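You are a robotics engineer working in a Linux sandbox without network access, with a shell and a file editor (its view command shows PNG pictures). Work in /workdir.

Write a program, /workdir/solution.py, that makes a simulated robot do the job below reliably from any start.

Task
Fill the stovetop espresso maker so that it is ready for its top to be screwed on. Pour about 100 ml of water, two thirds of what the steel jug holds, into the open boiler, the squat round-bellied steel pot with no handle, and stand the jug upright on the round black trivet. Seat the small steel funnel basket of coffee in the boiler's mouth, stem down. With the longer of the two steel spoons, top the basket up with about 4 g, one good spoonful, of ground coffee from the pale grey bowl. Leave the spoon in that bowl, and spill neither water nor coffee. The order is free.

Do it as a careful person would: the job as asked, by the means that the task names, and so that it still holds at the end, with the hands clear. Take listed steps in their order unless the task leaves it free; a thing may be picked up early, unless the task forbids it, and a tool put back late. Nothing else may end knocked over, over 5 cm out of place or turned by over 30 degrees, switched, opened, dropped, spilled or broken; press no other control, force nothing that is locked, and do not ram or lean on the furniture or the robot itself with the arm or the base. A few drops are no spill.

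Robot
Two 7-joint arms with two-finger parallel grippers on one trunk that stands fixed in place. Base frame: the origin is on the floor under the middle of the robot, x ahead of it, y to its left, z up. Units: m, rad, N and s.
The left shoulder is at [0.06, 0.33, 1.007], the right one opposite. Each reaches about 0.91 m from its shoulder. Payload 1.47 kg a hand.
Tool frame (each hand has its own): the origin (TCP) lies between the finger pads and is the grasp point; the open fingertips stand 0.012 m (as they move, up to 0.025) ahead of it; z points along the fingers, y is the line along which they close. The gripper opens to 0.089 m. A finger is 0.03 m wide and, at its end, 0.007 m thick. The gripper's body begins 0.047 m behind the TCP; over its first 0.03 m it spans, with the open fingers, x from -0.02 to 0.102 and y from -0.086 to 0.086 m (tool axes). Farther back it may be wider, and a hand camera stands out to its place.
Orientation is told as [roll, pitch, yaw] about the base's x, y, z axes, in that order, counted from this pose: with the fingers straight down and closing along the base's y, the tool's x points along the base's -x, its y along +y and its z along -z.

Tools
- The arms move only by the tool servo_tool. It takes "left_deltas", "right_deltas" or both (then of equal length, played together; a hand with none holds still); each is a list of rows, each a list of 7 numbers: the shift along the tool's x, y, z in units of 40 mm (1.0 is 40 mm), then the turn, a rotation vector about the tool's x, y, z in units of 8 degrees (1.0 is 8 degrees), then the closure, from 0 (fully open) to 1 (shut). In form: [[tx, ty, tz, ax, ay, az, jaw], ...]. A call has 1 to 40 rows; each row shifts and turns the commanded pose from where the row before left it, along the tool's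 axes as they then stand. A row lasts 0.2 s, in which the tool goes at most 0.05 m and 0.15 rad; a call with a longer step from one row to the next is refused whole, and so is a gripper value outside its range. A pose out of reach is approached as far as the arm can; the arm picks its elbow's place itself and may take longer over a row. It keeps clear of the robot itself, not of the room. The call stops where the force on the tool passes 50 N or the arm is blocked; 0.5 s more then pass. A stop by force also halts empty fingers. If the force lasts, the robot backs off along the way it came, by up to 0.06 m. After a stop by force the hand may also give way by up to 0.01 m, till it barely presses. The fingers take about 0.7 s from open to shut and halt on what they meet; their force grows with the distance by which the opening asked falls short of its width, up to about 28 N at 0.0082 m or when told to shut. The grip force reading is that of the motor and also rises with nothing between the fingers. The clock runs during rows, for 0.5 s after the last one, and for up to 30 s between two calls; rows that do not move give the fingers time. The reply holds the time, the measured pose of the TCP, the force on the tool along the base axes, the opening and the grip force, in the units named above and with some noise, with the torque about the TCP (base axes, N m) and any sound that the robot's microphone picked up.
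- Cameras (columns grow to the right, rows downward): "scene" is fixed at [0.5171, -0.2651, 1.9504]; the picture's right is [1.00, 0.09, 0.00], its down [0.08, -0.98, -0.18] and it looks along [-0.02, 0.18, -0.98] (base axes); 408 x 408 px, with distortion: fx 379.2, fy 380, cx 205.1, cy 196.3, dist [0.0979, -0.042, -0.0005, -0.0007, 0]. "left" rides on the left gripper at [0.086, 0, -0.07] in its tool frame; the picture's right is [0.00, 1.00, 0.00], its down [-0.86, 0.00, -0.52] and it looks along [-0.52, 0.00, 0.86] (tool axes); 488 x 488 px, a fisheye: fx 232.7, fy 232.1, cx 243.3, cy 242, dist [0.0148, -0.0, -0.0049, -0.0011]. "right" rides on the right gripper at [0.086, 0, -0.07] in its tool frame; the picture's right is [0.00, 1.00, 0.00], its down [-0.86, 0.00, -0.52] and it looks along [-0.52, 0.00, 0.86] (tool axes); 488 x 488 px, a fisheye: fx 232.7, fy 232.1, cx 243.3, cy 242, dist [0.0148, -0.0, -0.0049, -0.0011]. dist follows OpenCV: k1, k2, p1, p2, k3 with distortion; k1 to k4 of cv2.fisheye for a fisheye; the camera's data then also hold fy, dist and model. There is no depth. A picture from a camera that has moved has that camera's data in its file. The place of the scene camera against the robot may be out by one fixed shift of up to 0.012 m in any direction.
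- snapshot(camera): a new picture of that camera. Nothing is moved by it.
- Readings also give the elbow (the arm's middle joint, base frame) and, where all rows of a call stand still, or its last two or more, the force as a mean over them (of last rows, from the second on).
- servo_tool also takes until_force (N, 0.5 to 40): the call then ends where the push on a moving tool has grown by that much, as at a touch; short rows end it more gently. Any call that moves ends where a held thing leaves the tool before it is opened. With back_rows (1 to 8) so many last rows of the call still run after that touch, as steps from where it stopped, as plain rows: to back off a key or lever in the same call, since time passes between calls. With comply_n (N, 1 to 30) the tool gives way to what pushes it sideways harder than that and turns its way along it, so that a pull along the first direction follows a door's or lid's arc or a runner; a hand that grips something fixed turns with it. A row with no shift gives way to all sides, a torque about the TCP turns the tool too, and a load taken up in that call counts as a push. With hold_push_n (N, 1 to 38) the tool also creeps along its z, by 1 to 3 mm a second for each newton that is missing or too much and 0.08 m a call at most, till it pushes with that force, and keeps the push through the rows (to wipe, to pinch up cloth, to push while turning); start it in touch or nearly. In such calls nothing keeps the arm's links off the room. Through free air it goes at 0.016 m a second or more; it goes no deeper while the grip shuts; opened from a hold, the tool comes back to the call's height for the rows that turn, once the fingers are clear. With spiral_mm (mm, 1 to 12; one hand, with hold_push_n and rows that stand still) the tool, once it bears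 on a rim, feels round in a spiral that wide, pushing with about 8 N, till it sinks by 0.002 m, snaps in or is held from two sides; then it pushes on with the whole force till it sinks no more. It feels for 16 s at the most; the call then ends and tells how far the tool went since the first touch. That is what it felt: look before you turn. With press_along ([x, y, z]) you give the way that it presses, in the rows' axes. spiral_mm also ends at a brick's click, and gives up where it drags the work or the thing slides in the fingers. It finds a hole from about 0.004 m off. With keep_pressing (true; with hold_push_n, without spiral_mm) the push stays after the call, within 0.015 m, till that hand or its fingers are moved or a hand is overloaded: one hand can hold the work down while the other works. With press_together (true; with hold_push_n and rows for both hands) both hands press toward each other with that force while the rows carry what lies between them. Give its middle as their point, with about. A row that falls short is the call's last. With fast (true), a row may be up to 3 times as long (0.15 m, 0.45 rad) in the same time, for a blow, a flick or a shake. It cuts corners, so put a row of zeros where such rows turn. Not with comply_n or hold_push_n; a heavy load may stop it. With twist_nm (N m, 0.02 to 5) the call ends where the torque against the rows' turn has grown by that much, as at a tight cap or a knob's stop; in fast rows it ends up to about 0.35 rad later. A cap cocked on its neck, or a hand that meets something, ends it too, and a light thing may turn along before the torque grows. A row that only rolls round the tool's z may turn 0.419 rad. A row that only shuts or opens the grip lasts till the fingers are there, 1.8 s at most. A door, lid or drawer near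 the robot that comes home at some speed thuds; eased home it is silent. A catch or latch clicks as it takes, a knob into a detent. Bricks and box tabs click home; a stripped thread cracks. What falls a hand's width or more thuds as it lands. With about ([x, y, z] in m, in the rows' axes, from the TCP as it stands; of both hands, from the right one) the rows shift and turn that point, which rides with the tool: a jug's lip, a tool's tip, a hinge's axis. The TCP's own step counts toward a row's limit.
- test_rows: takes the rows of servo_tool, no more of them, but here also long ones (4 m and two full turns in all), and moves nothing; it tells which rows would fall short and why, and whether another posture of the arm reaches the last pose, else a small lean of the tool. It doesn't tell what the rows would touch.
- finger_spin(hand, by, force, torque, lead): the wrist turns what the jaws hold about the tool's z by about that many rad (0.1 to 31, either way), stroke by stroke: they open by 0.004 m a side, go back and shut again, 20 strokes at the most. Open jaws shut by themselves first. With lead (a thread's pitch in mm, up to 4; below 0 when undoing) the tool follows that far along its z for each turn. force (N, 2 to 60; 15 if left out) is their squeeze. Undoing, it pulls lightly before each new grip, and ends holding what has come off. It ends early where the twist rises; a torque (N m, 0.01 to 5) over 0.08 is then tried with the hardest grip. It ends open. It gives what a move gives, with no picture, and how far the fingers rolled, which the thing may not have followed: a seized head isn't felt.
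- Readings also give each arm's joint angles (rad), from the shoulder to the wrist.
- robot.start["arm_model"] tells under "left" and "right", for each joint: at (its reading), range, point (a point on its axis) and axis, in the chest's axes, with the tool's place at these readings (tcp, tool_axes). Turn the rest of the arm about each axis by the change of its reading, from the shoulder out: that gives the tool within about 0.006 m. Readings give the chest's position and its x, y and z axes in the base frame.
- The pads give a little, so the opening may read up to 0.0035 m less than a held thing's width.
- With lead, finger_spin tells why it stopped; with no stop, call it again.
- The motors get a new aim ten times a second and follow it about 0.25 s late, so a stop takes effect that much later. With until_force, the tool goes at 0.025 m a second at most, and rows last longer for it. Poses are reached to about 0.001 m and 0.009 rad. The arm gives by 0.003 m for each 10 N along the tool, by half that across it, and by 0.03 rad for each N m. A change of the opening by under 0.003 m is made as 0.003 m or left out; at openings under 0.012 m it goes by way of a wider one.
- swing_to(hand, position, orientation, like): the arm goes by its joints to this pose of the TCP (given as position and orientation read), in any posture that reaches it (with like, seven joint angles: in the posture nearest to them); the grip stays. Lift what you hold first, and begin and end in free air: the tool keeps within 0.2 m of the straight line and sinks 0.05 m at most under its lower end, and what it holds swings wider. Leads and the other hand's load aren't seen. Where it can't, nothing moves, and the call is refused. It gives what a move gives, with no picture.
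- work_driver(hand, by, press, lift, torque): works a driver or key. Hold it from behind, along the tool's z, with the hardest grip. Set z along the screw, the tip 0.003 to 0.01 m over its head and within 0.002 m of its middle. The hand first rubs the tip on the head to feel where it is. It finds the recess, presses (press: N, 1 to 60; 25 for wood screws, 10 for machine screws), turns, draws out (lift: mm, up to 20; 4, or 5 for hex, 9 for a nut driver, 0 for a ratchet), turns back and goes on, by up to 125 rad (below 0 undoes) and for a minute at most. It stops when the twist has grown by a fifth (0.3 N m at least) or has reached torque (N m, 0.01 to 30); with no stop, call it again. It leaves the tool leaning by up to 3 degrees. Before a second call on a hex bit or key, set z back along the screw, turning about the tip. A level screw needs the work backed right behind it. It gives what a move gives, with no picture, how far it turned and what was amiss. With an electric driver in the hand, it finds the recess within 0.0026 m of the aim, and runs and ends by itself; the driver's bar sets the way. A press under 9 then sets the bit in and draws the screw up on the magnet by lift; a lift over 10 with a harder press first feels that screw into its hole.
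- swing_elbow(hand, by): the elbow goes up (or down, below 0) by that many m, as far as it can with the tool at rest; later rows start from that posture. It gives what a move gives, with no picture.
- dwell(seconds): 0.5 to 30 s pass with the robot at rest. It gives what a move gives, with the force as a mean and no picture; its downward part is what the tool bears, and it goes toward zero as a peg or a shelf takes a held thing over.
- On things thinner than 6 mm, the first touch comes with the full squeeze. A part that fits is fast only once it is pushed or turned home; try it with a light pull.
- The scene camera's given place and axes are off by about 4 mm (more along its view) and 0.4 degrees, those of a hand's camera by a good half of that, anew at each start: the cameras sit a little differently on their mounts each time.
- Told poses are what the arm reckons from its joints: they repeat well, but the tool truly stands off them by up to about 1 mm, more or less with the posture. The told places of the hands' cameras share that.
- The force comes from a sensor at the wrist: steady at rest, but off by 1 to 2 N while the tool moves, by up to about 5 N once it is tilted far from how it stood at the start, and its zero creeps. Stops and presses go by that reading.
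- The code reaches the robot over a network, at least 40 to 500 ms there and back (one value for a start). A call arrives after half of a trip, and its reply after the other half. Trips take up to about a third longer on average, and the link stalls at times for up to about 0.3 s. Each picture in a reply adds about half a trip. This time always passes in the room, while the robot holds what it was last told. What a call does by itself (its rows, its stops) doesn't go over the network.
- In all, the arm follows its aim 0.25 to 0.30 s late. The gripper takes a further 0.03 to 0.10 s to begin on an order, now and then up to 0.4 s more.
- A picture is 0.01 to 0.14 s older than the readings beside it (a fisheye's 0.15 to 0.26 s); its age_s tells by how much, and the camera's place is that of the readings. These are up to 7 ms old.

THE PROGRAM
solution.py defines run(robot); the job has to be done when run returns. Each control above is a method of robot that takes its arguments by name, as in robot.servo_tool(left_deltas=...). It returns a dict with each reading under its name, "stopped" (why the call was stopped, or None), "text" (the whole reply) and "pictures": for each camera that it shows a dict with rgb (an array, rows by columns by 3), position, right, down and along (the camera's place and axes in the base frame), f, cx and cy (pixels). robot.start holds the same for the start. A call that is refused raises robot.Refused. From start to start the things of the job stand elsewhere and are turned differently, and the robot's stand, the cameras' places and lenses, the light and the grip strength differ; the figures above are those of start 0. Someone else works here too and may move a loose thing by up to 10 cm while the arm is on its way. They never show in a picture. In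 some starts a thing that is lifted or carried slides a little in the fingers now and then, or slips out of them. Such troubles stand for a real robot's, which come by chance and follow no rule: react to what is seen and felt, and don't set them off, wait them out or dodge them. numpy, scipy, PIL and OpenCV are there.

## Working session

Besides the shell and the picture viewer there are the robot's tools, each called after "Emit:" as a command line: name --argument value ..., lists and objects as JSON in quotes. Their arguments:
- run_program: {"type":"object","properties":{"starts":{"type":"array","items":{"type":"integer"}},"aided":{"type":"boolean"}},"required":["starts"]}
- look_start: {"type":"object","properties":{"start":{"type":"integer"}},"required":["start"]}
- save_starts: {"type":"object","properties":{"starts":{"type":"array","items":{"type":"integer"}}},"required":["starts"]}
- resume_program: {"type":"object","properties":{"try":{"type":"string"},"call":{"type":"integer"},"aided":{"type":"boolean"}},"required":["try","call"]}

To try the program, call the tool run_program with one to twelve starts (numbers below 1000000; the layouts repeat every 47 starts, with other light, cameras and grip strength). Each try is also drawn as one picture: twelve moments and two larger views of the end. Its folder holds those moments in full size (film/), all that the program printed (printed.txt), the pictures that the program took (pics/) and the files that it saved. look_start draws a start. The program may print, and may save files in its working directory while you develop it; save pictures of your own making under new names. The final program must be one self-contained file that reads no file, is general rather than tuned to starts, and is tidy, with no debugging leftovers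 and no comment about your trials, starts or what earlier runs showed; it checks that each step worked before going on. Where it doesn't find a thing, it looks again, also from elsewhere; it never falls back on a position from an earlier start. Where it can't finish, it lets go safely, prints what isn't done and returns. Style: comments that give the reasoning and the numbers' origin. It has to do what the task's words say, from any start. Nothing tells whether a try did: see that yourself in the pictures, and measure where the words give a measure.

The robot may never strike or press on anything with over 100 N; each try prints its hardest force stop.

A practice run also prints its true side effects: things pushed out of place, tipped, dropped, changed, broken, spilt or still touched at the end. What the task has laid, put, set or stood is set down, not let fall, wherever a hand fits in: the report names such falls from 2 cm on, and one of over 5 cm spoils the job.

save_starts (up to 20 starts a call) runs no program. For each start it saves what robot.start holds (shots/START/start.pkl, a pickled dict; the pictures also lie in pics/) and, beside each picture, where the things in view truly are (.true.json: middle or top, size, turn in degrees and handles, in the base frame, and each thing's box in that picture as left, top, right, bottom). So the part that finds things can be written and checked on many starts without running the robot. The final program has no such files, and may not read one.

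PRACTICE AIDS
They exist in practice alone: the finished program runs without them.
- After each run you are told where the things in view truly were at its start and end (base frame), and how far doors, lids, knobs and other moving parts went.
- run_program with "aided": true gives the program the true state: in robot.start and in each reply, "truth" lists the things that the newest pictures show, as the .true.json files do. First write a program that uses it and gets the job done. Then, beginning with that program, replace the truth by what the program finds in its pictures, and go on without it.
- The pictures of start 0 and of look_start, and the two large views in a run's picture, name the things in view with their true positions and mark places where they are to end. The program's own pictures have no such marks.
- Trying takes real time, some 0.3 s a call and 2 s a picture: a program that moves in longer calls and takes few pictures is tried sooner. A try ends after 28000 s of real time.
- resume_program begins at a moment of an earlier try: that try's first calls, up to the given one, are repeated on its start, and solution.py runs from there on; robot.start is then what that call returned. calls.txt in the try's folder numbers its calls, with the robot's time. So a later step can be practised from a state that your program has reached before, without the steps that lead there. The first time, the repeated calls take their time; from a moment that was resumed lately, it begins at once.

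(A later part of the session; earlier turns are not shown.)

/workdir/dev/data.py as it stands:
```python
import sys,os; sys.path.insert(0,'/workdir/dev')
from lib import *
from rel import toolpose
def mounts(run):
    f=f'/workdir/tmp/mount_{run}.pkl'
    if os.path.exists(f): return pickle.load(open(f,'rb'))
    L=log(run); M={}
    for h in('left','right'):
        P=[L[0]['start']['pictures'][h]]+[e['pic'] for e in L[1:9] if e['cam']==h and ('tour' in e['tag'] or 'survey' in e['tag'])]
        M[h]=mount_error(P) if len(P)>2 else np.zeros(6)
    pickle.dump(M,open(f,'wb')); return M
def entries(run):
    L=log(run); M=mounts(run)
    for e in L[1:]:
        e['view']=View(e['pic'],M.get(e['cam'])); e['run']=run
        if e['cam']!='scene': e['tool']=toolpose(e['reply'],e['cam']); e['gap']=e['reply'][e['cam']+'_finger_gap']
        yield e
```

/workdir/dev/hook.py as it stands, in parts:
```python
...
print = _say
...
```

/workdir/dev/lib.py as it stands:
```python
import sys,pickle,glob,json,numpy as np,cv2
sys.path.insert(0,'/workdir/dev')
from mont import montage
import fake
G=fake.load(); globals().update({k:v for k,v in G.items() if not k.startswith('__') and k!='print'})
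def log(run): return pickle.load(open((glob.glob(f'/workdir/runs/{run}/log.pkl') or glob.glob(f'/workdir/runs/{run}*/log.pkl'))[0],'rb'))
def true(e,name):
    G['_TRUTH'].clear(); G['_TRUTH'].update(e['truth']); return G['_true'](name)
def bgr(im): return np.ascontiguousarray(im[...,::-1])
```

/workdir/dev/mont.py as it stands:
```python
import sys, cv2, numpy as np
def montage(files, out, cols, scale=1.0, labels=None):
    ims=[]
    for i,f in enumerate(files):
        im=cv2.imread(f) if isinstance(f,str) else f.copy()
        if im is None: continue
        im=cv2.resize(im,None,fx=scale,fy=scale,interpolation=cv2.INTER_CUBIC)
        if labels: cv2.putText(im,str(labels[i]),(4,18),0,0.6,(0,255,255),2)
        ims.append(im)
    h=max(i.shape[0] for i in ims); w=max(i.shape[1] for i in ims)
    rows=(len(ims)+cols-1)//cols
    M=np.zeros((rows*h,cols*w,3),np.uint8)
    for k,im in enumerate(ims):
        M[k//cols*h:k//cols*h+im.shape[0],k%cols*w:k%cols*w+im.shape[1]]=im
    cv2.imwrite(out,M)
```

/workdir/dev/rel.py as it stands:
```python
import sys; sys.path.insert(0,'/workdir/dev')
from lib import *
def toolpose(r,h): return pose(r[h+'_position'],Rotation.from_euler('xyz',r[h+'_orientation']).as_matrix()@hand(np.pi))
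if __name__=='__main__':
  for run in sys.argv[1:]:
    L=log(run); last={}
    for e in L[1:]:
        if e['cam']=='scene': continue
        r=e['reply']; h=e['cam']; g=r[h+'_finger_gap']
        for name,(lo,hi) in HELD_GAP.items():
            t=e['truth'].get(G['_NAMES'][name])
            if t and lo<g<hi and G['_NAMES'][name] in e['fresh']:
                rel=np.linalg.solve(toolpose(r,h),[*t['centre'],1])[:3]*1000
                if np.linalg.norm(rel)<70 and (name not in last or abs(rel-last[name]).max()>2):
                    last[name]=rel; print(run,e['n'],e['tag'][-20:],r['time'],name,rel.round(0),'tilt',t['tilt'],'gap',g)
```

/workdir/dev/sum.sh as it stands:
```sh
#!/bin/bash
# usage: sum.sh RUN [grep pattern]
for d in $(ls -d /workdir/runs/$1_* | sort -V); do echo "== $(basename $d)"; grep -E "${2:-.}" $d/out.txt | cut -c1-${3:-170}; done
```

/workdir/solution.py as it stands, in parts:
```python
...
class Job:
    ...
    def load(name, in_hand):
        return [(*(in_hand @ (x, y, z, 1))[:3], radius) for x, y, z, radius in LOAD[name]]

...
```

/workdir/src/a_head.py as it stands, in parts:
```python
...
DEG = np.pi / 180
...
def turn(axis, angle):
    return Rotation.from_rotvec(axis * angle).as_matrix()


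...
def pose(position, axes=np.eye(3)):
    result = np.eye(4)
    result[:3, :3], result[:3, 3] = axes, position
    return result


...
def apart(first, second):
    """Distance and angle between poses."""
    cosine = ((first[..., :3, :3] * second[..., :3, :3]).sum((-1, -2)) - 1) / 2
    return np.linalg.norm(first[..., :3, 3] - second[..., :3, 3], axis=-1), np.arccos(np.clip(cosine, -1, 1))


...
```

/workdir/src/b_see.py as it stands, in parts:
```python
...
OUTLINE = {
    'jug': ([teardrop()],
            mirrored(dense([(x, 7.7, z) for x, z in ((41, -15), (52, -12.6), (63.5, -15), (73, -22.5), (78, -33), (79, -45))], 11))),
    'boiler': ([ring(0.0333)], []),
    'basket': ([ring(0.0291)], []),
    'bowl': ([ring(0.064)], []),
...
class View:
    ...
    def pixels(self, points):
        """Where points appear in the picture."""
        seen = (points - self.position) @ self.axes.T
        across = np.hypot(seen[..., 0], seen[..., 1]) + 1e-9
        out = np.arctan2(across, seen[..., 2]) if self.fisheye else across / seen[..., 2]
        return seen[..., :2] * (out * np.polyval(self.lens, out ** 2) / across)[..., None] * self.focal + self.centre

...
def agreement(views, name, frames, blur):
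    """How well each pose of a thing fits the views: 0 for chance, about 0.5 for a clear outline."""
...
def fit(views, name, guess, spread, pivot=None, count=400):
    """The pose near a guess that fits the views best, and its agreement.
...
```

Emit:
run_program --starts '[4,5,6,12]' --aided true

```text
start 4: the program ran to its end; ended at 85 s after 39 calls; force stops 0; side effects: spilled 4 ml or g; coffee spoon is still touched; something was spilt; picture: runs/045_start4/film.png
truly, at the start (base frame, m): steel milk jug middle [0.437, -0.137, 0.965], turned 178.0 degrees; espresso maker boiler middle [0.469, 0.062, 0.944], turned 130.0 degrees; trivet top [0.593, -0.341, 0.928], turned -26.0 degrees; coffee funnel basket middle [0.427, 0.293, 0.941], turned 85.0 degrees; moka pot top [0.469, 0.062, 0.914], turned 130.0 degrees; spoon middle [0.742, 0.076, 0.921], turned -33.0 degrees; cereal bowl middle [0.755, 0.249, 0.942], turned 15.0 degrees
truly, at the end (base frame, m): steel milk jug middle [0.437, -0.137, 0.965], turned 178.0 degrees; espresso maker boiler middle [0.469, 0.062, 0.944], turned 130.0 degrees; trivet top [0.593, -0.341, 0.928], turned -26.0 degrees; coffee funnel basket middle [0.427, 0.293, 0.941], turned 85.0 degrees; moka pot top [0.469, 0.062, 0.914], turned 130.0 degrees; spoon middle [0.469, 0.194, 1.02], turned -90.0 degrees; cereal bowl middle [0.755, 0.249, 0.942], turned 15.0 degrees; trivet middle [0.593, -0.341, 0.919], turned -26.0 degrees; espresso maker lid middle [0.91, 0.122, 1.029], turned to -0.0 degrees (shut 0.0, open 108.0)
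truly, parts that move: espresso maker lid turns from 0 (shut) to 108 (open) degrees: -0 at the start, -0 to -0 on the way, -0 at the end; front right ring knob turns from 0 (shut) to 285 (open) degrees: 0 at the start, 0 to 0 on the way, 0 at the end; swing-top jar clasp turns from 0 (shut) to 75 (open) degrees: 33 at the start, 33 to 33 on the way, 33 at the end; rear right ring knob turns from 0 (shut) to 285 (open) degrees: 0 at the start, 0 to 0 on the way, 0 at the end; timer start key slides from 0 (shut) to 2 (open) mm: -0 at the start, -0 to -0 on the way, -0 at the end; swing-top jar lid turns from 0 (shut) to 192 (open) degrees: 192 at the start, 192 to 192 on the way, 192 at the end
<run_path>.Setback: the boiler is not to be seen where it was

start 5: the program ran to its end; ended at 241 s after 90 calls; force stops 0; side effects: spilled 4 ml or g; coffee spoon is still touched; something was spilt; picture: runs/045_start5/film.png
truly, at the start (base frame, m): steel milk jug middle [0.448, -0.283, 0.965], turned 119.0 degrees; espresso maker boiler middle [0.56, 0.072, 0.944], turned -131.0 degrees; trivet top [0.667, -0.31, 0.928], turned -1.0 degrees; coffee funnel basket middle [0.565, 0.241, 0.941], turned -151.0 degrees; moka pot top [0.56, 0.072, 0.914], turned -131.0 degrees; spoon middle [0.8, -0.078, 0.921], turned -72.0 degrees; cereal bowl middle [0.767, 0.263, 0.942], turned 7.0 degrees; trivet middle [0.667, -0.31, 0.919], turned -1.0 degrees
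truly, at the end (base frame, m): steel milk jug middle [0.448, -0.283, 0.965], turned 119.0 degrees; espresso maker boiler middle [0.56, 0.072, 0.944], turned -131.0 degrees; trivet top [0.667, -0.31, 0.928], turned -1.0 degrees; coffee funnel basket middle [0.565, 0.241, 0.941], turned -151.0 degrees; moka pot top [0.56, 0.072, 0.914], turned -131.0 degrees; spoon middle [0.494, 0.187, 1.02], turned -60.0 degrees; cereal bowl middle [0.767, 0.263, 0.942], turned 7.0 degrees
truly, parts that move: oven mode dial turns from 0 (shut) to 270 (open) degrees: 0 at the start, 0 to 0 on the way, 0 at the end; espresso maker lid turns from 0 (shut) to 108 (open) degrees: -0 at the start, -0 to -0 on the way, -0 at the end; rear right ring knob turns from 0 (shut) to 285 (open) degrees: 0 at the start, 0 to 0 on the way, 0 at the end; front right ring knob turns from 0 (shut) to 285 (open) degrees: 0 at the start, 0 to 0 on the way, 0 at the end; swing-top jar lid turns from 0 (shut) to 192 (open) degrees: 192 at the start, 192 to 192 on the way, 192 at the end; swing-top jar clasp turns from 0 (shut) to 75 (open) degrees: 33 at the start, 33 to 33 on the way, 33 at the end; timer dial turns from 0 (shut) to 300 (open) degrees: 0 at the start, 0 to 0 on the way, 0 at the end
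<run_path>.Setback: the boiler is not to be seen where it was

start 6: the program ran to its end; ended at 86 s after 40 calls; force stops 0; side effects: spilled 4 ml or g; coffee spoon is still touched; something was spilt; picture: runs/045_start6/film.png
truly, at the start (base frame, m): steel milk jug middle [0.335, -0.065, 0.965], turned 179.0 degrees; espresso maker boiler middle [0.376, 0.193, 0.944], turned 136.0 degrees; trivet top [0.614, -0.385, 0.928], turned -77.0 degrees; coffee funnel basket middle [0.345, 0.362, 0.941], turned 173.0 degrees; moka pot top [0.376, 0.193, 0.914], turned 136.0 degrees; spoon middle [0.624, -0.06, 0.921], turned 19.0 degrees; cereal bowl middle [0.664, 0.22, 0.942], turned -153.0 degrees
truly, at the end (base frame, m): steel milk jug middle [0.335, -0.065, 0.965], turned 179.0 degrees; espresso maker boiler middle [0.376, 0.193, 0.944], turned 136.0 degrees; trivet top [0.614, -0.385, 0.928], turned -77.0 degrees; coffee funnel basket middle [0.345, 0.362, 0.941], turned 173.0 degrees; moka pot top [0.376, 0.193, 0.914], turned 136.0 degrees; spoon middle [0.413, 0.323, 1.019], turned -103.0 degrees; cereal bowl middle [0.664, 0.22, 0.942], turned -153.0 degrees; espresso cup middle [0.595, 0.63, 0.938], turned 150.0 degrees; espresso cup middle [0.7, 0.62, 0.938], turned 110.0 degrees; sponge middle [0.61, -0.58, 0.926]; trivet middle [0.614, -0.385, 0.919], turned -77.0 degrees
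truly, parts that move: espresso maker lid turns from 0 (shut) to 108 (open) degrees: -0 at the start, -0 to -0 on the way, -0 at the end; swing-top jar clasp turns from 0 (shut) to 75 (open) degrees: 33 at the start, 33 to 33 on the way, 33 at the end; swing-top jar lid turns from 0 (shut) to 192 (open) degrees: 192 at the start, 192 to 192 on the way, 192 at the end

start 12: the program ran to its end; ended at 77 s after 40 calls; force stops 0; side effects: spilled 5 ml or g; coffee spoon is still touched; something was spilt; picture: runs/045_start12/film.png
truly, at the start (base frame, m): steel milk jug middle [0.389, -0.053, 0.965], turned 142.0 degrees; espresso maker boiler middle [0.548, 0.167, 0.945], turned -90.0 degrees; trivet top [0.592, -0.283, 0.928], turned -160.0 degrees; coffee funnel basket middle [0.423, 0.407, 0.941], turned 104.0 degrees; moka pot top [0.549, 0.167, 0.915], turned -90.0 degrees; spoon middle [0.644, -0.022, 0.921], turned -62.0 degrees; cereal bowl middle [0.731, 0.166, 0.942], turned 75.0 degrees; trivet middle [0.592, -0.283, 0.919], turned -160.0 degrees
truly, at the end (base frame, m): steel milk jug middle [0.389, -0.053, 0.965], turned 142.0 degrees; espresso maker boiler middle [0.548, 0.167, 0.945], turned -90.0 degrees; trivet top [0.592, -0.283, 0.928], turned -160.0 degrees; coffee funnel basket middle [0.423, 0.407, 0.941], turned 104.0 degrees; moka pot top [0.549, 0.167, 0.915], turned -90.0 degrees; spoon middle [0.485, 0.282, 1.024], turned -59.0 degrees; cereal bowl middle [0.731, 0.166, 0.942], turned 75.0 degrees; espresso maker lid middle [0.91, 0.172, 1.029], turned to -0.0 degrees (shut 0.0, open 108.0); espresso maker top middle [0.91, 0.171, 0.972], turned -90.0 degrees
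truly, parts that move: espresso maker lid turns from 0 (shut) to 108 (open) degrees: -0 at the start, -0 to -0 on the way, -0 at the end; cloth cupboard drawer slides from 0 (shut) to 475 (open) mm: 0 at the start, 0 to 0 on the way, 0 at the end; swing-top jar clasp turns from 0 (shut) to 75 (open) degrees: 33 at the start, 33 to 33 on the way, 33 at the end; swing-top jar lid turns from 0 (shut) to 192 (open) degrees: 192 at the start, 192 to 192 on the way, 192 at the end
```

```bash
cd /workdir; dev/sum.sh 045 'Setback|stopped|heap |inspect|\] ' 150 | grep -v -E "^\s+(File|raise|self|path|if)" | head -70
```

```text
== 045_start4
[14 t=21] survey (55s real)
   plan take the spoon: cost 0.69 q [ 0.3  0.4  0.1  1.5  0.3  0.6 -0.4] -> [ 0.2  0.5  0.2  1.7  0.5  0.1 -0.7]
[28 t=63] lift_spoon (24s real)
  inspect 29 scoop/deliver/inspect spoon (0.44) change 0.0mm 0.0d gap 0.0072 err [-0.6  0.6 -1.1] tilt 0.0/0
   plan scoop: cost 0.57 q [ 0.2  0.4  0.2  1.7  0.4  0.2 -0.6] -> [-0.   0.1  0.2  2.1  0.5  0.2 -0.6]
  inspect 32 scoop/deliver/inspect spoon (0.34) change 0.0mm 0.0d gap 0.0072 err [-1.   0.8 -1.8] tilt 0.1/0
  find 32 scoop/deliver/inspect bowl err 0.5,-1.1 moved 2.6 [0.6, 0.52, 0.16]
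  inspect 35 scoop/heap/inspect spoon (0.39) change 0.0mm 0.0d gap 0.0072 err [-1.7  1.2 -1.4] tilt 0.1/1
heap 0.76
[35 t=78] scoop (39s real)
  inspect 36 _run_module_as_main/deliver/inspect spoon (0.39) change 0.0mm 0.0d gap 0.0072 err [-1.7  1.2 -1.4] tilt 0.1/1
   plan empty the spoon: cost 0.25 q [-0.1  0.1  0.2  2.   0.4  0.2 -0.5] -> [-0.   0.6  0.5  1.   0.3  2.1  0. ]
  inspect 39 _run_module_as_main/deliver/inspect spoon (0.39) change 0.0mm 0.0d gap 0.0072 err [-1.6  0.4 -1.3] tilt 0.2/1
  find 39 _run_module_as_main/deliver/inspect boiler NONE [0.25]
<run_path>.Setback: the boiler is not to be seen where it was
== 045_start5
[14 t=22] survey (55s real)
   plan take the spoon: cost 1.15 q [ 0.2  0.6  0.3  1.2  0.9  0.8 -1.3] -> [ 0.2  1.1  0.3  0.9  0.9  0.7 -1.5]
Setback: the spoon is not to be seen where it was.
[33 t=74] survey (42s real)
[33 t=74] recover (43s real)
   plan take the spoon: cost 1.14 q [ 0.2  0.6  0.3  1.2  0.9  0.8 -1.3] -> [ 0.2  1.1  0.3  0.9  0.9  0.7 -1.5]
Setback: the spoon is not to be seen where it was.
[49 t=124] survey (41s real)
[49 t=124] recover (41s real)
   plan take the spoon: cost 1.19 q [ 0.2  0.6  0.3  1.2  0.9  0.8 -1.3] -> [ 0.2  1.1  0.3  0.8  0.9  0.7 -1.5]
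Setback: the spoon is not to be seen where it was.
[65 t=173] survey (40s real)
[65 t=173] recover (40s real)
   plan take the spoon: cost 1.16 q [ 0.2  0.6  0.3  1.2  0.9  0.8 -1.3] -> [ 0.2  1.1  0.3  0.8  0.9  0.7 -1.5]
[79 t=217] lift_spoon (25s real)
  inspect 80 scoop/deliver/inspect spoon (0.44) change 0.0mm 0.0d gap 0.0077 err [-0.1  0.3 -0.8] tilt 0.1/0
   plan scoop: cost 0.76 q [ 0.1  0.8  0.4  1.2  0.9  0.7 -1.6] -> [-0.5  0.5  0.4  1.5  1.1  1.  -1.8]
  inspect 83 scoop/deliver/inspect spoon (0.37) change 0.0mm 0.0d gap 0.0077 err [ 0.3  1.1 -0.7] tilt 0.2/4
  find 83 scoop/deliver/inspect bowl err -0.6,-1.0 moved 2.5 [0.64, 0.56]
  inspect 86 scoop/heap/inspect spoon (0.38) change 4.7mm 2.2d gap 0.0072 err [-1.3  0.4 -1. ] tilt 2.2/6
heap 0.97
[86 t=234] scoop (40s real)
  inspect 87 _run_module_as_main/deliver/inspect spoon (0.38) change 0.0mm 0.0d gap 0.0072 err [-1.3  0.4 -1. ] tilt 2.2/6
   plan empty the spoon: cost 0.41 q [-0.5  0.5  0.3  1.5  1.   1.  -1.8] -> [-0.6  0.3  0.9  1.5  0.4  1.5  0.3]
  inspect 90 _run_module_as_main/deliver/inspect spoon (0.41) change 0.0mm 0.0d gap 0.0072 err [-1.3  1.1 -0. ] tilt 0.2/7
  find 90 _run_module_as_main/deliver/inspect boiler NONE [0.24, 0.22]
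<run_path>.Setback: the boiler is not to be seen where it was
== 045_start6
[14 t=20] survey (54s real)
   plan take the spoon: cost 0.55 q [ 0.8  0.4 -0.1  1.3 -0.5  1.2  1.2] -> [ 0.8  0.6 -0.1  1.5 -0.6  0.9  1.4]
[28 t=61] lift_spoon (23s real)
  inspect 29 scoop/deliver/inspect spoon (0.44) change 0.0mm 0.0d gap 0.0072 err [-0.8 -0.6 -0.3] tilt 0.0/4
   plan scoop: cost 0.64 q [ 0.8  0.5 -0.1  1.4 -0.6  1.   1.3] -> [-0.1  0.3  0.   1.6  0.7  1.2 -1.7]
  inspect 32 scoop/deliver/inspect spoon (0.24) change 0.0mm 0.0d gap 0.0072 err [-0.1  0.3 -0.9] tilt 0.2/3
  find 32 scoop/deliver/inspect bowl err -1.0,-1.1 moved 0.7 [0.66, 0.58]
  inspect 35 scoop/heap/inspect spoon (0.34) change 4.9mm 4.5d gap 0.0072 err [1.2 2.1 0.9] tilt 4.4/3
heap 0.53
[35 t=78] scoop (45s real)
  inspect 36 _run_module_as_main/deliver/inspect spoon (0.36) change 0.0mm 0.0d gap 0.0072 err [1.2 2.1 0.9] tilt 4.4/3
   plan empty the spoon: cost 0.29 q [-0.1  0.2  0.   1.6  0.6  1.2 -1.6] -> [-0.3  0.5  0.7  1.3 -0.   2.3 -0.4]
  inspect 39 _run_module_as_main/deliver/inspect spoon (0.47) change 0.0mm 0.0d gap 0.0072 err [1.4 2.1 1.5] tilt 0.3/8
  find 39 _run_module_as_main/deliver/inspect boiler err -0.9,1.5 moved 2.1 [0.62, 0.54, 0.24]
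  inspect 40 _run_module_as_main/heap/inspect spoon (0.47) change 0.0mm 0.0d gap 0.0072 err [0.6 2.3 0.9] tilt 0.3/8
heap 0.51
== 045_start12
[14 t=19] survey (53s real)
   plan take the spoon: cost 0.61 q [ 0.3  0.2  0.1  1.6  0.6  0.7 -0.9] -> [ 0.3  0.4  0.2  1.8  0.9  0.4 -1.4]
[28 t=57] lift_spoon (21s real)
  inspect 29 scoop/deliver/inspect spoon (0.46) change 2.7mm 6.8d gap 0.0072 err [-5.   1.9  2. ] tilt 6.8/1
   plan scoop: cost 1.21 q [ 0.3  0.3  0.2  1.8  0.7  0.5 -1.1] -> [ 0.2  0.1  0.   2.   0.4  0.4 -0.7]
  inspect 32 scoop/deliver/inspect spoon (0.37) change 0.0mm 0.0d gap 0.0072 err [-5.   2.5  2.8] tilt 0.3/8
  find 32 scoop/deliver/inspect bowl err 0.5,-0.9 moved 2.7 [0.61, 0.53]
  inspect 35 scoop/heap/inspect spoon (0.38) change 0.0mm 0.0d gap 0.0072 err [-4.9  2.5  2.9] tilt 0.2/8
```

```bash
cd /workdir; grep -E "find.*spoon" runs/045_start5/out.txt | cut -c1-150; cat > tmp/t1.py <<'P'
import sys; sys.path.insert(0,'dev')
from lib import *
import data
ims=[]
for e in data.entries('045_start5'):
    if 'approach' in e['tag'] and 'spoon' in e.get('found',{}):
        v=e['view']; im=bgr(v.rgb); F=true(e,'spoon')
        for l in sum(OUTLINE['spoon'],[]):
            for p in v.pixels(l@F[:3,:3].T+F[:3,3])[::4]: cv2.circle(im,tuple(p.round().astype(int)),1,(0,255,0),-1)
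        ims.append(im); print(e['n'],e['found']['spoon'][1] is None)
cv2.imwrite('tmp/a.png',np.hstack(ims[:3]))
P
python tmp/t1.py
```

```text
  find 14 _run_module_as_main/survey/tour spoon err 1.5,-0.2 1.6d [0.52, 0.29, 0.25]
  find 17 take_spoon/lift_spoon/approach spoon err 0.7,-2.7 -0.0d moved 2.7 [0.51, 0.43, 0.32]
  find 19 take_spoon/lift_spoon/approach spoon NONE [0.34, 0.3, 0.27]
  find 33 recover/survey/tour spoon err 0.7,-1.2 1.3d [0.59, 0.51, 0.3]
  find 36 take_spoon/lift_spoon/approach spoon NONE [0.36, 0.26, 0.26]
  find 49 recover/survey/tour spoon err 1.7,-1.4 1.3d [0.59, 0.51, 0.3]
  find 52 take_spoon/lift_spoon/approach spoon NONE [0.35, 0.27, 0.27]
  find 65 recover/survey/tour spoon err 1.4,-1.1 1.4d [0.58, 0.5, 0.3]
  find 68 take_spoon/lift_spoon/approach spoon err 1.4,-1.7 -3.4d moved 0.6 [0.36, 0.28, 0.26]
  find 70 take_spoon/lift_spoon/approach spoon err -0.2,0.3 -0.1d moved 2.5 [0.36, 0.3, 0.24]
  find 72 take_spoon/lift_spoon/approach spoon err -0.5,0.5 -0.7d moved 0.4 [0.42, 0.34, 0.27]
17 False
19 True
36 True
52 True
68 False
70 False
72 False
```

View /workdir/tmp/a.png

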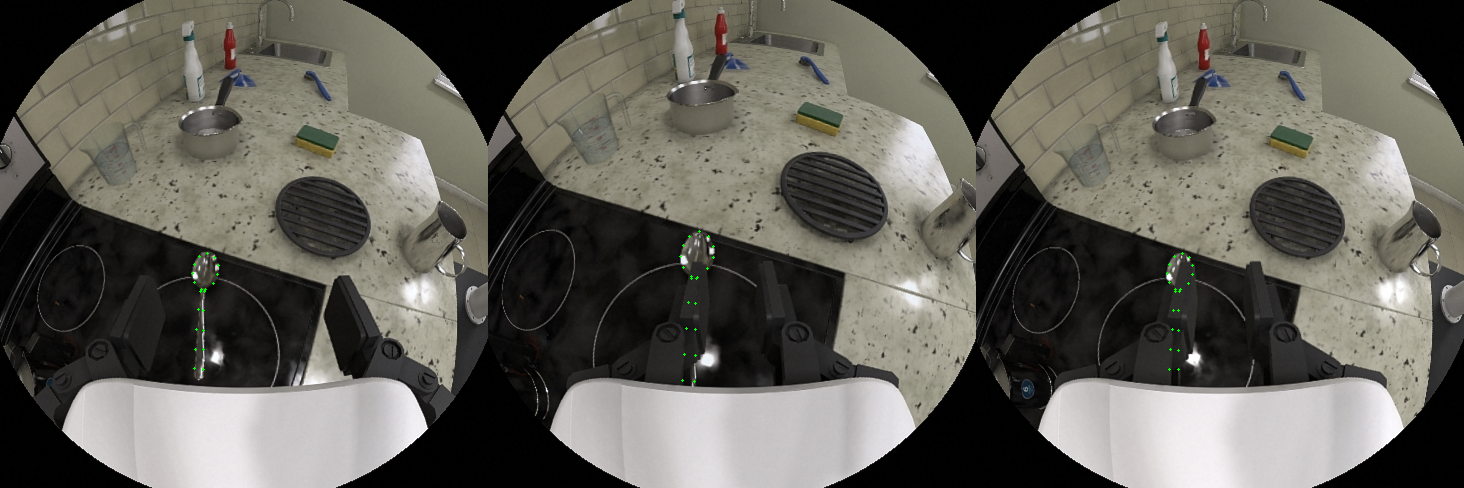

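```bash
cd /workdir; cat > tmp/t1.py <<'P'
import sys; sys.path.insert(0,'dev')
from lib import *
import data
for run in ('036_start2','036_start7','036_start22','045_start4','045_start5','045_start6','045_start12'):
    es=[e for e in data.entries(run) if e.get('in_hand',[0])[0]=='spoon']
    H0=es[0]['in_hand'][1]; print(run)
    for sl in ((0.002,0.001,0.002,1*DEG,2*DEG,1*DEG),):
      H=H0; out=[]
      for e in es:
        v=e['view']; P=e['tool']
        F,s=fit([v],'spoon',P@H0,sl,P,count=800); s0=agreement([v],'spoon',(P@H0)[None],0.001)[0]; d=apart(P@H0,F)
        # recover a pretended slide
        W=P@pose((0,0,0),turn(Y,9*DEG))@pose((-0.003,0,0.003))@H0
        F2,s2=fit([v],'spoon',W,sl,P,count=800); s3=agreement([v],'spoon',W[None],0.001)[0]
        out.append(f'{s0:.2f}>{s:.2f} {d[0]*1000:.0f}mm {d[1]/DEG:.0f}d ({s3:.2f}>{s2:.2f} {apart(W,P@H0)[0]*1000:.0f}>{apart(F2,P@H0)[0]*1000:.0f})')
      print('  ',' | '.join(out[:5]))
P
python tmp/t1.py
```

```text
036_start2
   0.41>0.43 2mm 1d (0.35>0.43 5>4) | 0.39>0.48 5mm 2d (0.46>0.48 5>6) | 0.36>0.43 2mm 1d (0.37>0.44 5>4) | 0.38>0.45 1mm 1d (0.38>0.46 5>4) | 0.37>0.43 6mm 2d (0.40>0.43 5>6)
036_start7
   0.45>0.50 3mm 1d (0.25>0.49 7>3) | 0.29>0.37 5mm 2d (0.18>0.33 7>3) | 0.30>0.33 2mm 2d (0.27>0.35 7>4) | 0.29>0.33 3mm 2d (0.27>0.36 7>5) | 0.36>0.39 2mm 1d (0.13>0.39 7>1)
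036_start22
   0.35>0.45 2mm 1d (0.27>0.43 7>2) | 0.28>0.33 3mm 1d (0.16>0.33 7>2) | 0.27>0.35 7mm 5d (0.24>0.35 7>8) | 0.28>0.35 6mm 5d (0.25>0.35 7>8) | 0.31>0.37 3mm 3d (0.26>0.40 7>4)
045_start4
   0.44>0.44 2mm 0d (0.26>0.44 7>1) | 0.36>0.34 2mm 0d (0.23>0.36 7>1) | 0.31>0.38 9mm 5d (0.35>0.38 7>8) | 0.31>0.38 9mm 5d (0.36>0.39 7>7) | 0.33>0.38 8mm 5d (0.36>0.41 7>7)
045_start5
   0.40>0.43 2mm 1d (0.20>0.43 9>1) | 0.25>0.36 5mm 3d (0.18>0.33 9>4) | 0.19>0.38 4mm 1d (0.13>0.38 9>4) | 0.20>0.37 4mm 0d (0.13>0.38 9>4) | 0.21>0.40 6mm 1d (0.23>0.40 9>6)
045_start6
   0.35>0.43 1mm 0d (0.26>0.43 6>3) | 0.17>0.35 3mm 1d (0.19>0.32 6>8) | 0.15>0.36 5mm 2d (0.21>0.36 6>6) | 0.14>0.37 5mm 3d (0.20>0.36 6>5) | 0.22>0.44 3mm 1d (0.24>0.46 6>2)
045_start12
   0.23>0.47 4mm 2d (0.19>0.47 7>3) | 0.15>0.32 4mm 2d (0.18>0.34 7>3) | 0.19>0.35 4mm 2d (0.26>0.38 7>7) | 0.18>0.36 4mm 2d (0.25>0.38 7>5) | 0.21>0.48 3mm 3d (0.25>0.50 7>3)
```

```bash
cd /workdir; cat > tmp/t1.py <<'P'
import sys; sys.path.insert(0,'dev')
from lib import *
import collections
A=collections.defaultdict(list); B=collections.defaultdict(list)
for s in range(40):
    if s==11: continue
    seen=set()
    for c in('scene','left','right'):
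        for t in json.load(open(f'shots/{s}/pics/000_{c}.true.json'))['things']:
            p=t.get('centre',t.get('top'))
            if p is None or (t['name'],tuple(p)) in seen: continue
            seen.add((t['name'],tuple(p))); A[t['name']].append(p+list(t.get('size',[0,0,0]))[:3]+[0]*(3-len(t.get('size',[0,0,0]))))
for k,v in A.items():
    v=np.array(v); 
    if v[:,0].min()<0.95 and v[:,2].max()>0.9: print(f'{k[:24]:24} n={len(v):3} x {v[:,0].min():.2f}..{v[:,0].max():.2f} y {v[:,1].min():.2f}..{v[:,1].max():.2f} z {v[:,2].max():.3f} size {v[0,3:]}')
for r in ('040','041','042'):
    L=log(r); e=L[-1]; print(r,e['truth']['coffee funnel basket'],e['truth']['moka pot'].get('top'))
P
python tmp/t1.py; ls dev; grep -n "lean" runs/040_start0/solution.py | tail -8
```

```text
steel milk jug           n= 39 x 0.32..0.53 y -0.35..0.07 z 0.965 size [0.125 0.086 0.11 ]
espresso maker boiler    n= 39 x 0.34..0.60 y -0.07..0.37 z 0.945 size [0.104 0.102 0.068]
trivet                   n= 48 x 0.56..0.72 y -0.42..-0.24 z 0.928 size [0.122 0.122 0.   ]
coffee funnel basket     n= 39 x 0.31..0.56 y -0.02..0.43 z 0.941 size [0.068 0.068 0.063]
moka pot                 n= 39 x 0.34..0.60 y -0.07..0.37 z 0.915 size [0.071 0.071 0.   ]
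spoon                    n= 39 x 0.61..0.85 y -0.15..0.14 z 0.921 size [0.189 0.039 0.018]
cereal bowl              n= 39 x 0.61..0.84 y 0.07..0.33 z 0.942 size [0.13  0.128 0.06 ]
sponge                   n=  1 x 0.61..0.61 y -0.58..-0.58 z 0.926 size [0. 0. 0.]
040 {'name': 'coffee funnel basket', 'centre': [0.598, 0.167, 0.965], 'size': [0.068, 0.068, 0.063], 'yaw': -89.0, 'tilt': 20, 'foot_top_z': [0.922, 1.009]} [0.597, 0.173, 0.915]
041 {'name': 'coffee funnel basket', 'centre': [0.59, 0.177, 0.967], 'size': [0.068, 0.068, 0.063], 'yaw': -89.0, 'tilt': 26, 'foot_top_z': [0.918, 1.016]} [0.597, 0.173, 0.914]
042 {'name': 'coffee funnel basket', 'centre': [0.59, 0.176, 0.965], 'size': [0.068, 0.068, 0.063], 'yaw': -91.0, 'tilt': 20, 'foot_top_z': [0.922, 1.008]} [0.595, 0.175, 0.914]
base.py
build.sh
cal.py
cam.py
d_job_v1.py
d_job_v2.py
d_job_v3.py
d_job_v4.py
data.py
e1.py
e10.py
e2.py
e3.py
e4.py
e5.py
e6.py
e7.py
e8.py
e9.py
f1.py
fake.py
hook.py
k1.py
kin.py
lib.py
model.py
model.sh
mont.py
p1.py
p2.py
pre.py
r1.py
r10.py
r11.py
r12.py
r2.py
r3.py
r4.py
r5.py
r6.py
r7.py
r8.py
r9.py
rel.py
sum.sh
tab.py
v1.py
v2.py
v3.py
v4.py
1079:        back = SPOON_GRIP_BACK + 0.01 * (facing != 0 or lean < 20)
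1106:        for lean in (25, 35, 45, 55, 62):
1107:            grip = self.spoon_grip(0, lean)
1111:            options = [Option(abs(lean - 35) / 100, [self.overhead(arm, stroke[0]), *stroke]) for stroke in strokes]
1131:        grips = [(abs(lean) / 100 + abs(side) / 12, self.spoon_grip(facing, lean, side))
1132:                 for facing in (0, 180) for lean in (-20, 0, 20, 35, 50) for side in (0, -12, 12, -24, 24, -34, 34)]
1364:    b=job.things['basket']; lean=78*DEG; opts=[]
1366:        ax=hand(a*DEG,lean); d=0.0035+0.016/np.tan(lean)
```

```bash
cd /workdir; sed -n 1360,1385p runs/040_start0/solution.py; cat > tmp/t1.py <<'P'
import sys; sys.path.insert(0,'dev')
from lib import *
import collections
A=collections.defaultdict(set)
for f in glob.glob('runs/0[234]*/log.pkl'):
    L=pickle.load(open(f,'rb'))
    if len(L)<2 or 'truth' not in L[-1]: continue
    for k,t in L[-1]['truth'].items():
        p=t.get('centre',t.get('top'))
        if p: A[k].add(tuple(p)+tuple((list(t.get('size',[]))+[0,0,0])[:3]))
for k,v in A.items():
    v=np.array(list(v))
    if v[:,0].min()<0.95 and v[:,2].max()>0.9 and k not in G['_NAMES'].values(): print(f'{k[:24]:24} n={len(v):3} x {v[:,0].min():.2f}..{v[:,0].max():.2f} y {v[:,1].min():.2f}..{v[:,1].max():.2f} z {v[:,2].max():.3f} size {v[0,3:]}')
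ims=[]
for r in ('045_start6','045_start12'):
    L=log(r); ims.append(bgr([e for e in L if e.get('cam')=='left'][2]['pic']['rgb']))
cv2.imwrite('tmp/a.png',np.hstack(ims))
P
python tmp/t1.py
```

```text
    job=_resumed(robot); arm=job.left; job.park(job.right); job.park(job.left)
    def rel(tag=''):
        robot.snapshot(camera='left'); t=_TRUTH[_NAMES['basket']]
        print(tag,_T[0], arm.now[:3,3].round(3), 'rel', (np.linalg.solve(arm.now,[*t['centre'],1])[:3]*1000).round(0), 'z',t['centre'][2],'tilt', t['tilt'], 'gap', arm.gap, arm.read('finger_force'))
    b=job.things['basket']; lean=78*DEG; opts=[]
    for a in range(0,360,15):
        ax=hand(a*DEG,lean); d=0.0035+0.016/np.tan(lean)
        g=pose(b[:3,3]-d*Z-0.015*ax[:,0]-0.008*ax[:,2],ax); before=shifted(g,-0.06*ax[:,2])
        opts.append(Option(0,[at_height(before,SAFE_HEIGHT),before,g],a))
    pl=job.plans(arm,opts,swing=True,touching=['basket']); print([(p.note,round(float(p.cost),2)) for p in pl[:12]])
    def ih(g): return np.linalg.solve(g,pose(b[:3,3],turn(Z,bearing_of(g[:,2]))))
    pl=job.with_sequel(pl,lambda p: job.deliveries(arm,'basket',ih(p.route[-1]),SEATING._replace(steps=[(-0.045,0.097,0),(0,0.097,0),(0,0.04,0)]),p.angles[-1]))
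    plan=job.best('x',pl); arm.swing(plan); arm.go([plan.route[1]],speed=0.1); rel('before')
    print(arm.slide(plan.route[2])); rel('around')
    for jaw in (0.2,0.26,0.3,0.34,0.38,1): arm.grip(jaw)
    rel('shut'); job.holder=arm; job.held='basket'; job.in_hand=ih(arm.now); del job.things['basket']
    P=SEATING._replace(steps=[(-0.045,0.097,0),(0,0.097,0),(0,0.05,0),(0,0.03,0)])
    plan=job.best('y',job.deliveries(arm,'basket',job.in_hand,P))
    for st in plan.route[:-1]:
        a=arm.now; n=int(apart(a,st)[0]/0.04)+1
        for i in range(n): arm.move([blend(a,st,(i+1)/n)],speed=0.1); rel()
    print(arm.feel(plan.route[-1],2)); rel('touch')
    arm.grip(0.28); rel('loose'); arm.grip(0.15); rel('open')
    arm.go([shifted(arm.now,0.02*Z-0.05*arm.now[:3,2])],speed=0.05); rel('end')
espresso maker boiler    n= 19 x 0.36..0.61 y -0.07..0.19 z 0.945 size [0.104 0.102 0.068]
espresso maker lid       n=  6 x 0.86..0.96 y 0.07..0.17 z 1.029 size [0. 0. 0.]
espresso maker top       n=  6 x 0.86..0.96 y 0.07..0.17 z 0.972 size [0.13 0.1  0.12]
sponge                   n=  8 x 0.61..0.71 y -0.58..-0.48 z 0.926 size [0. 0. 0.]
milk pan                 n=  5 x 0.86..0.96 y -0.57..-0.52 z 0.959 size [0.288 0.145 0.098]
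espresso cup             n=  8 x 0.59..0.75 y 0.62..0.73 z 0.938 size [0.084 0.06  0.056]
swing-top jar lid        n=  6 x 0.92..1.02 y 0.35..0.45 z 1.019 size [0. 0. 0.]
```

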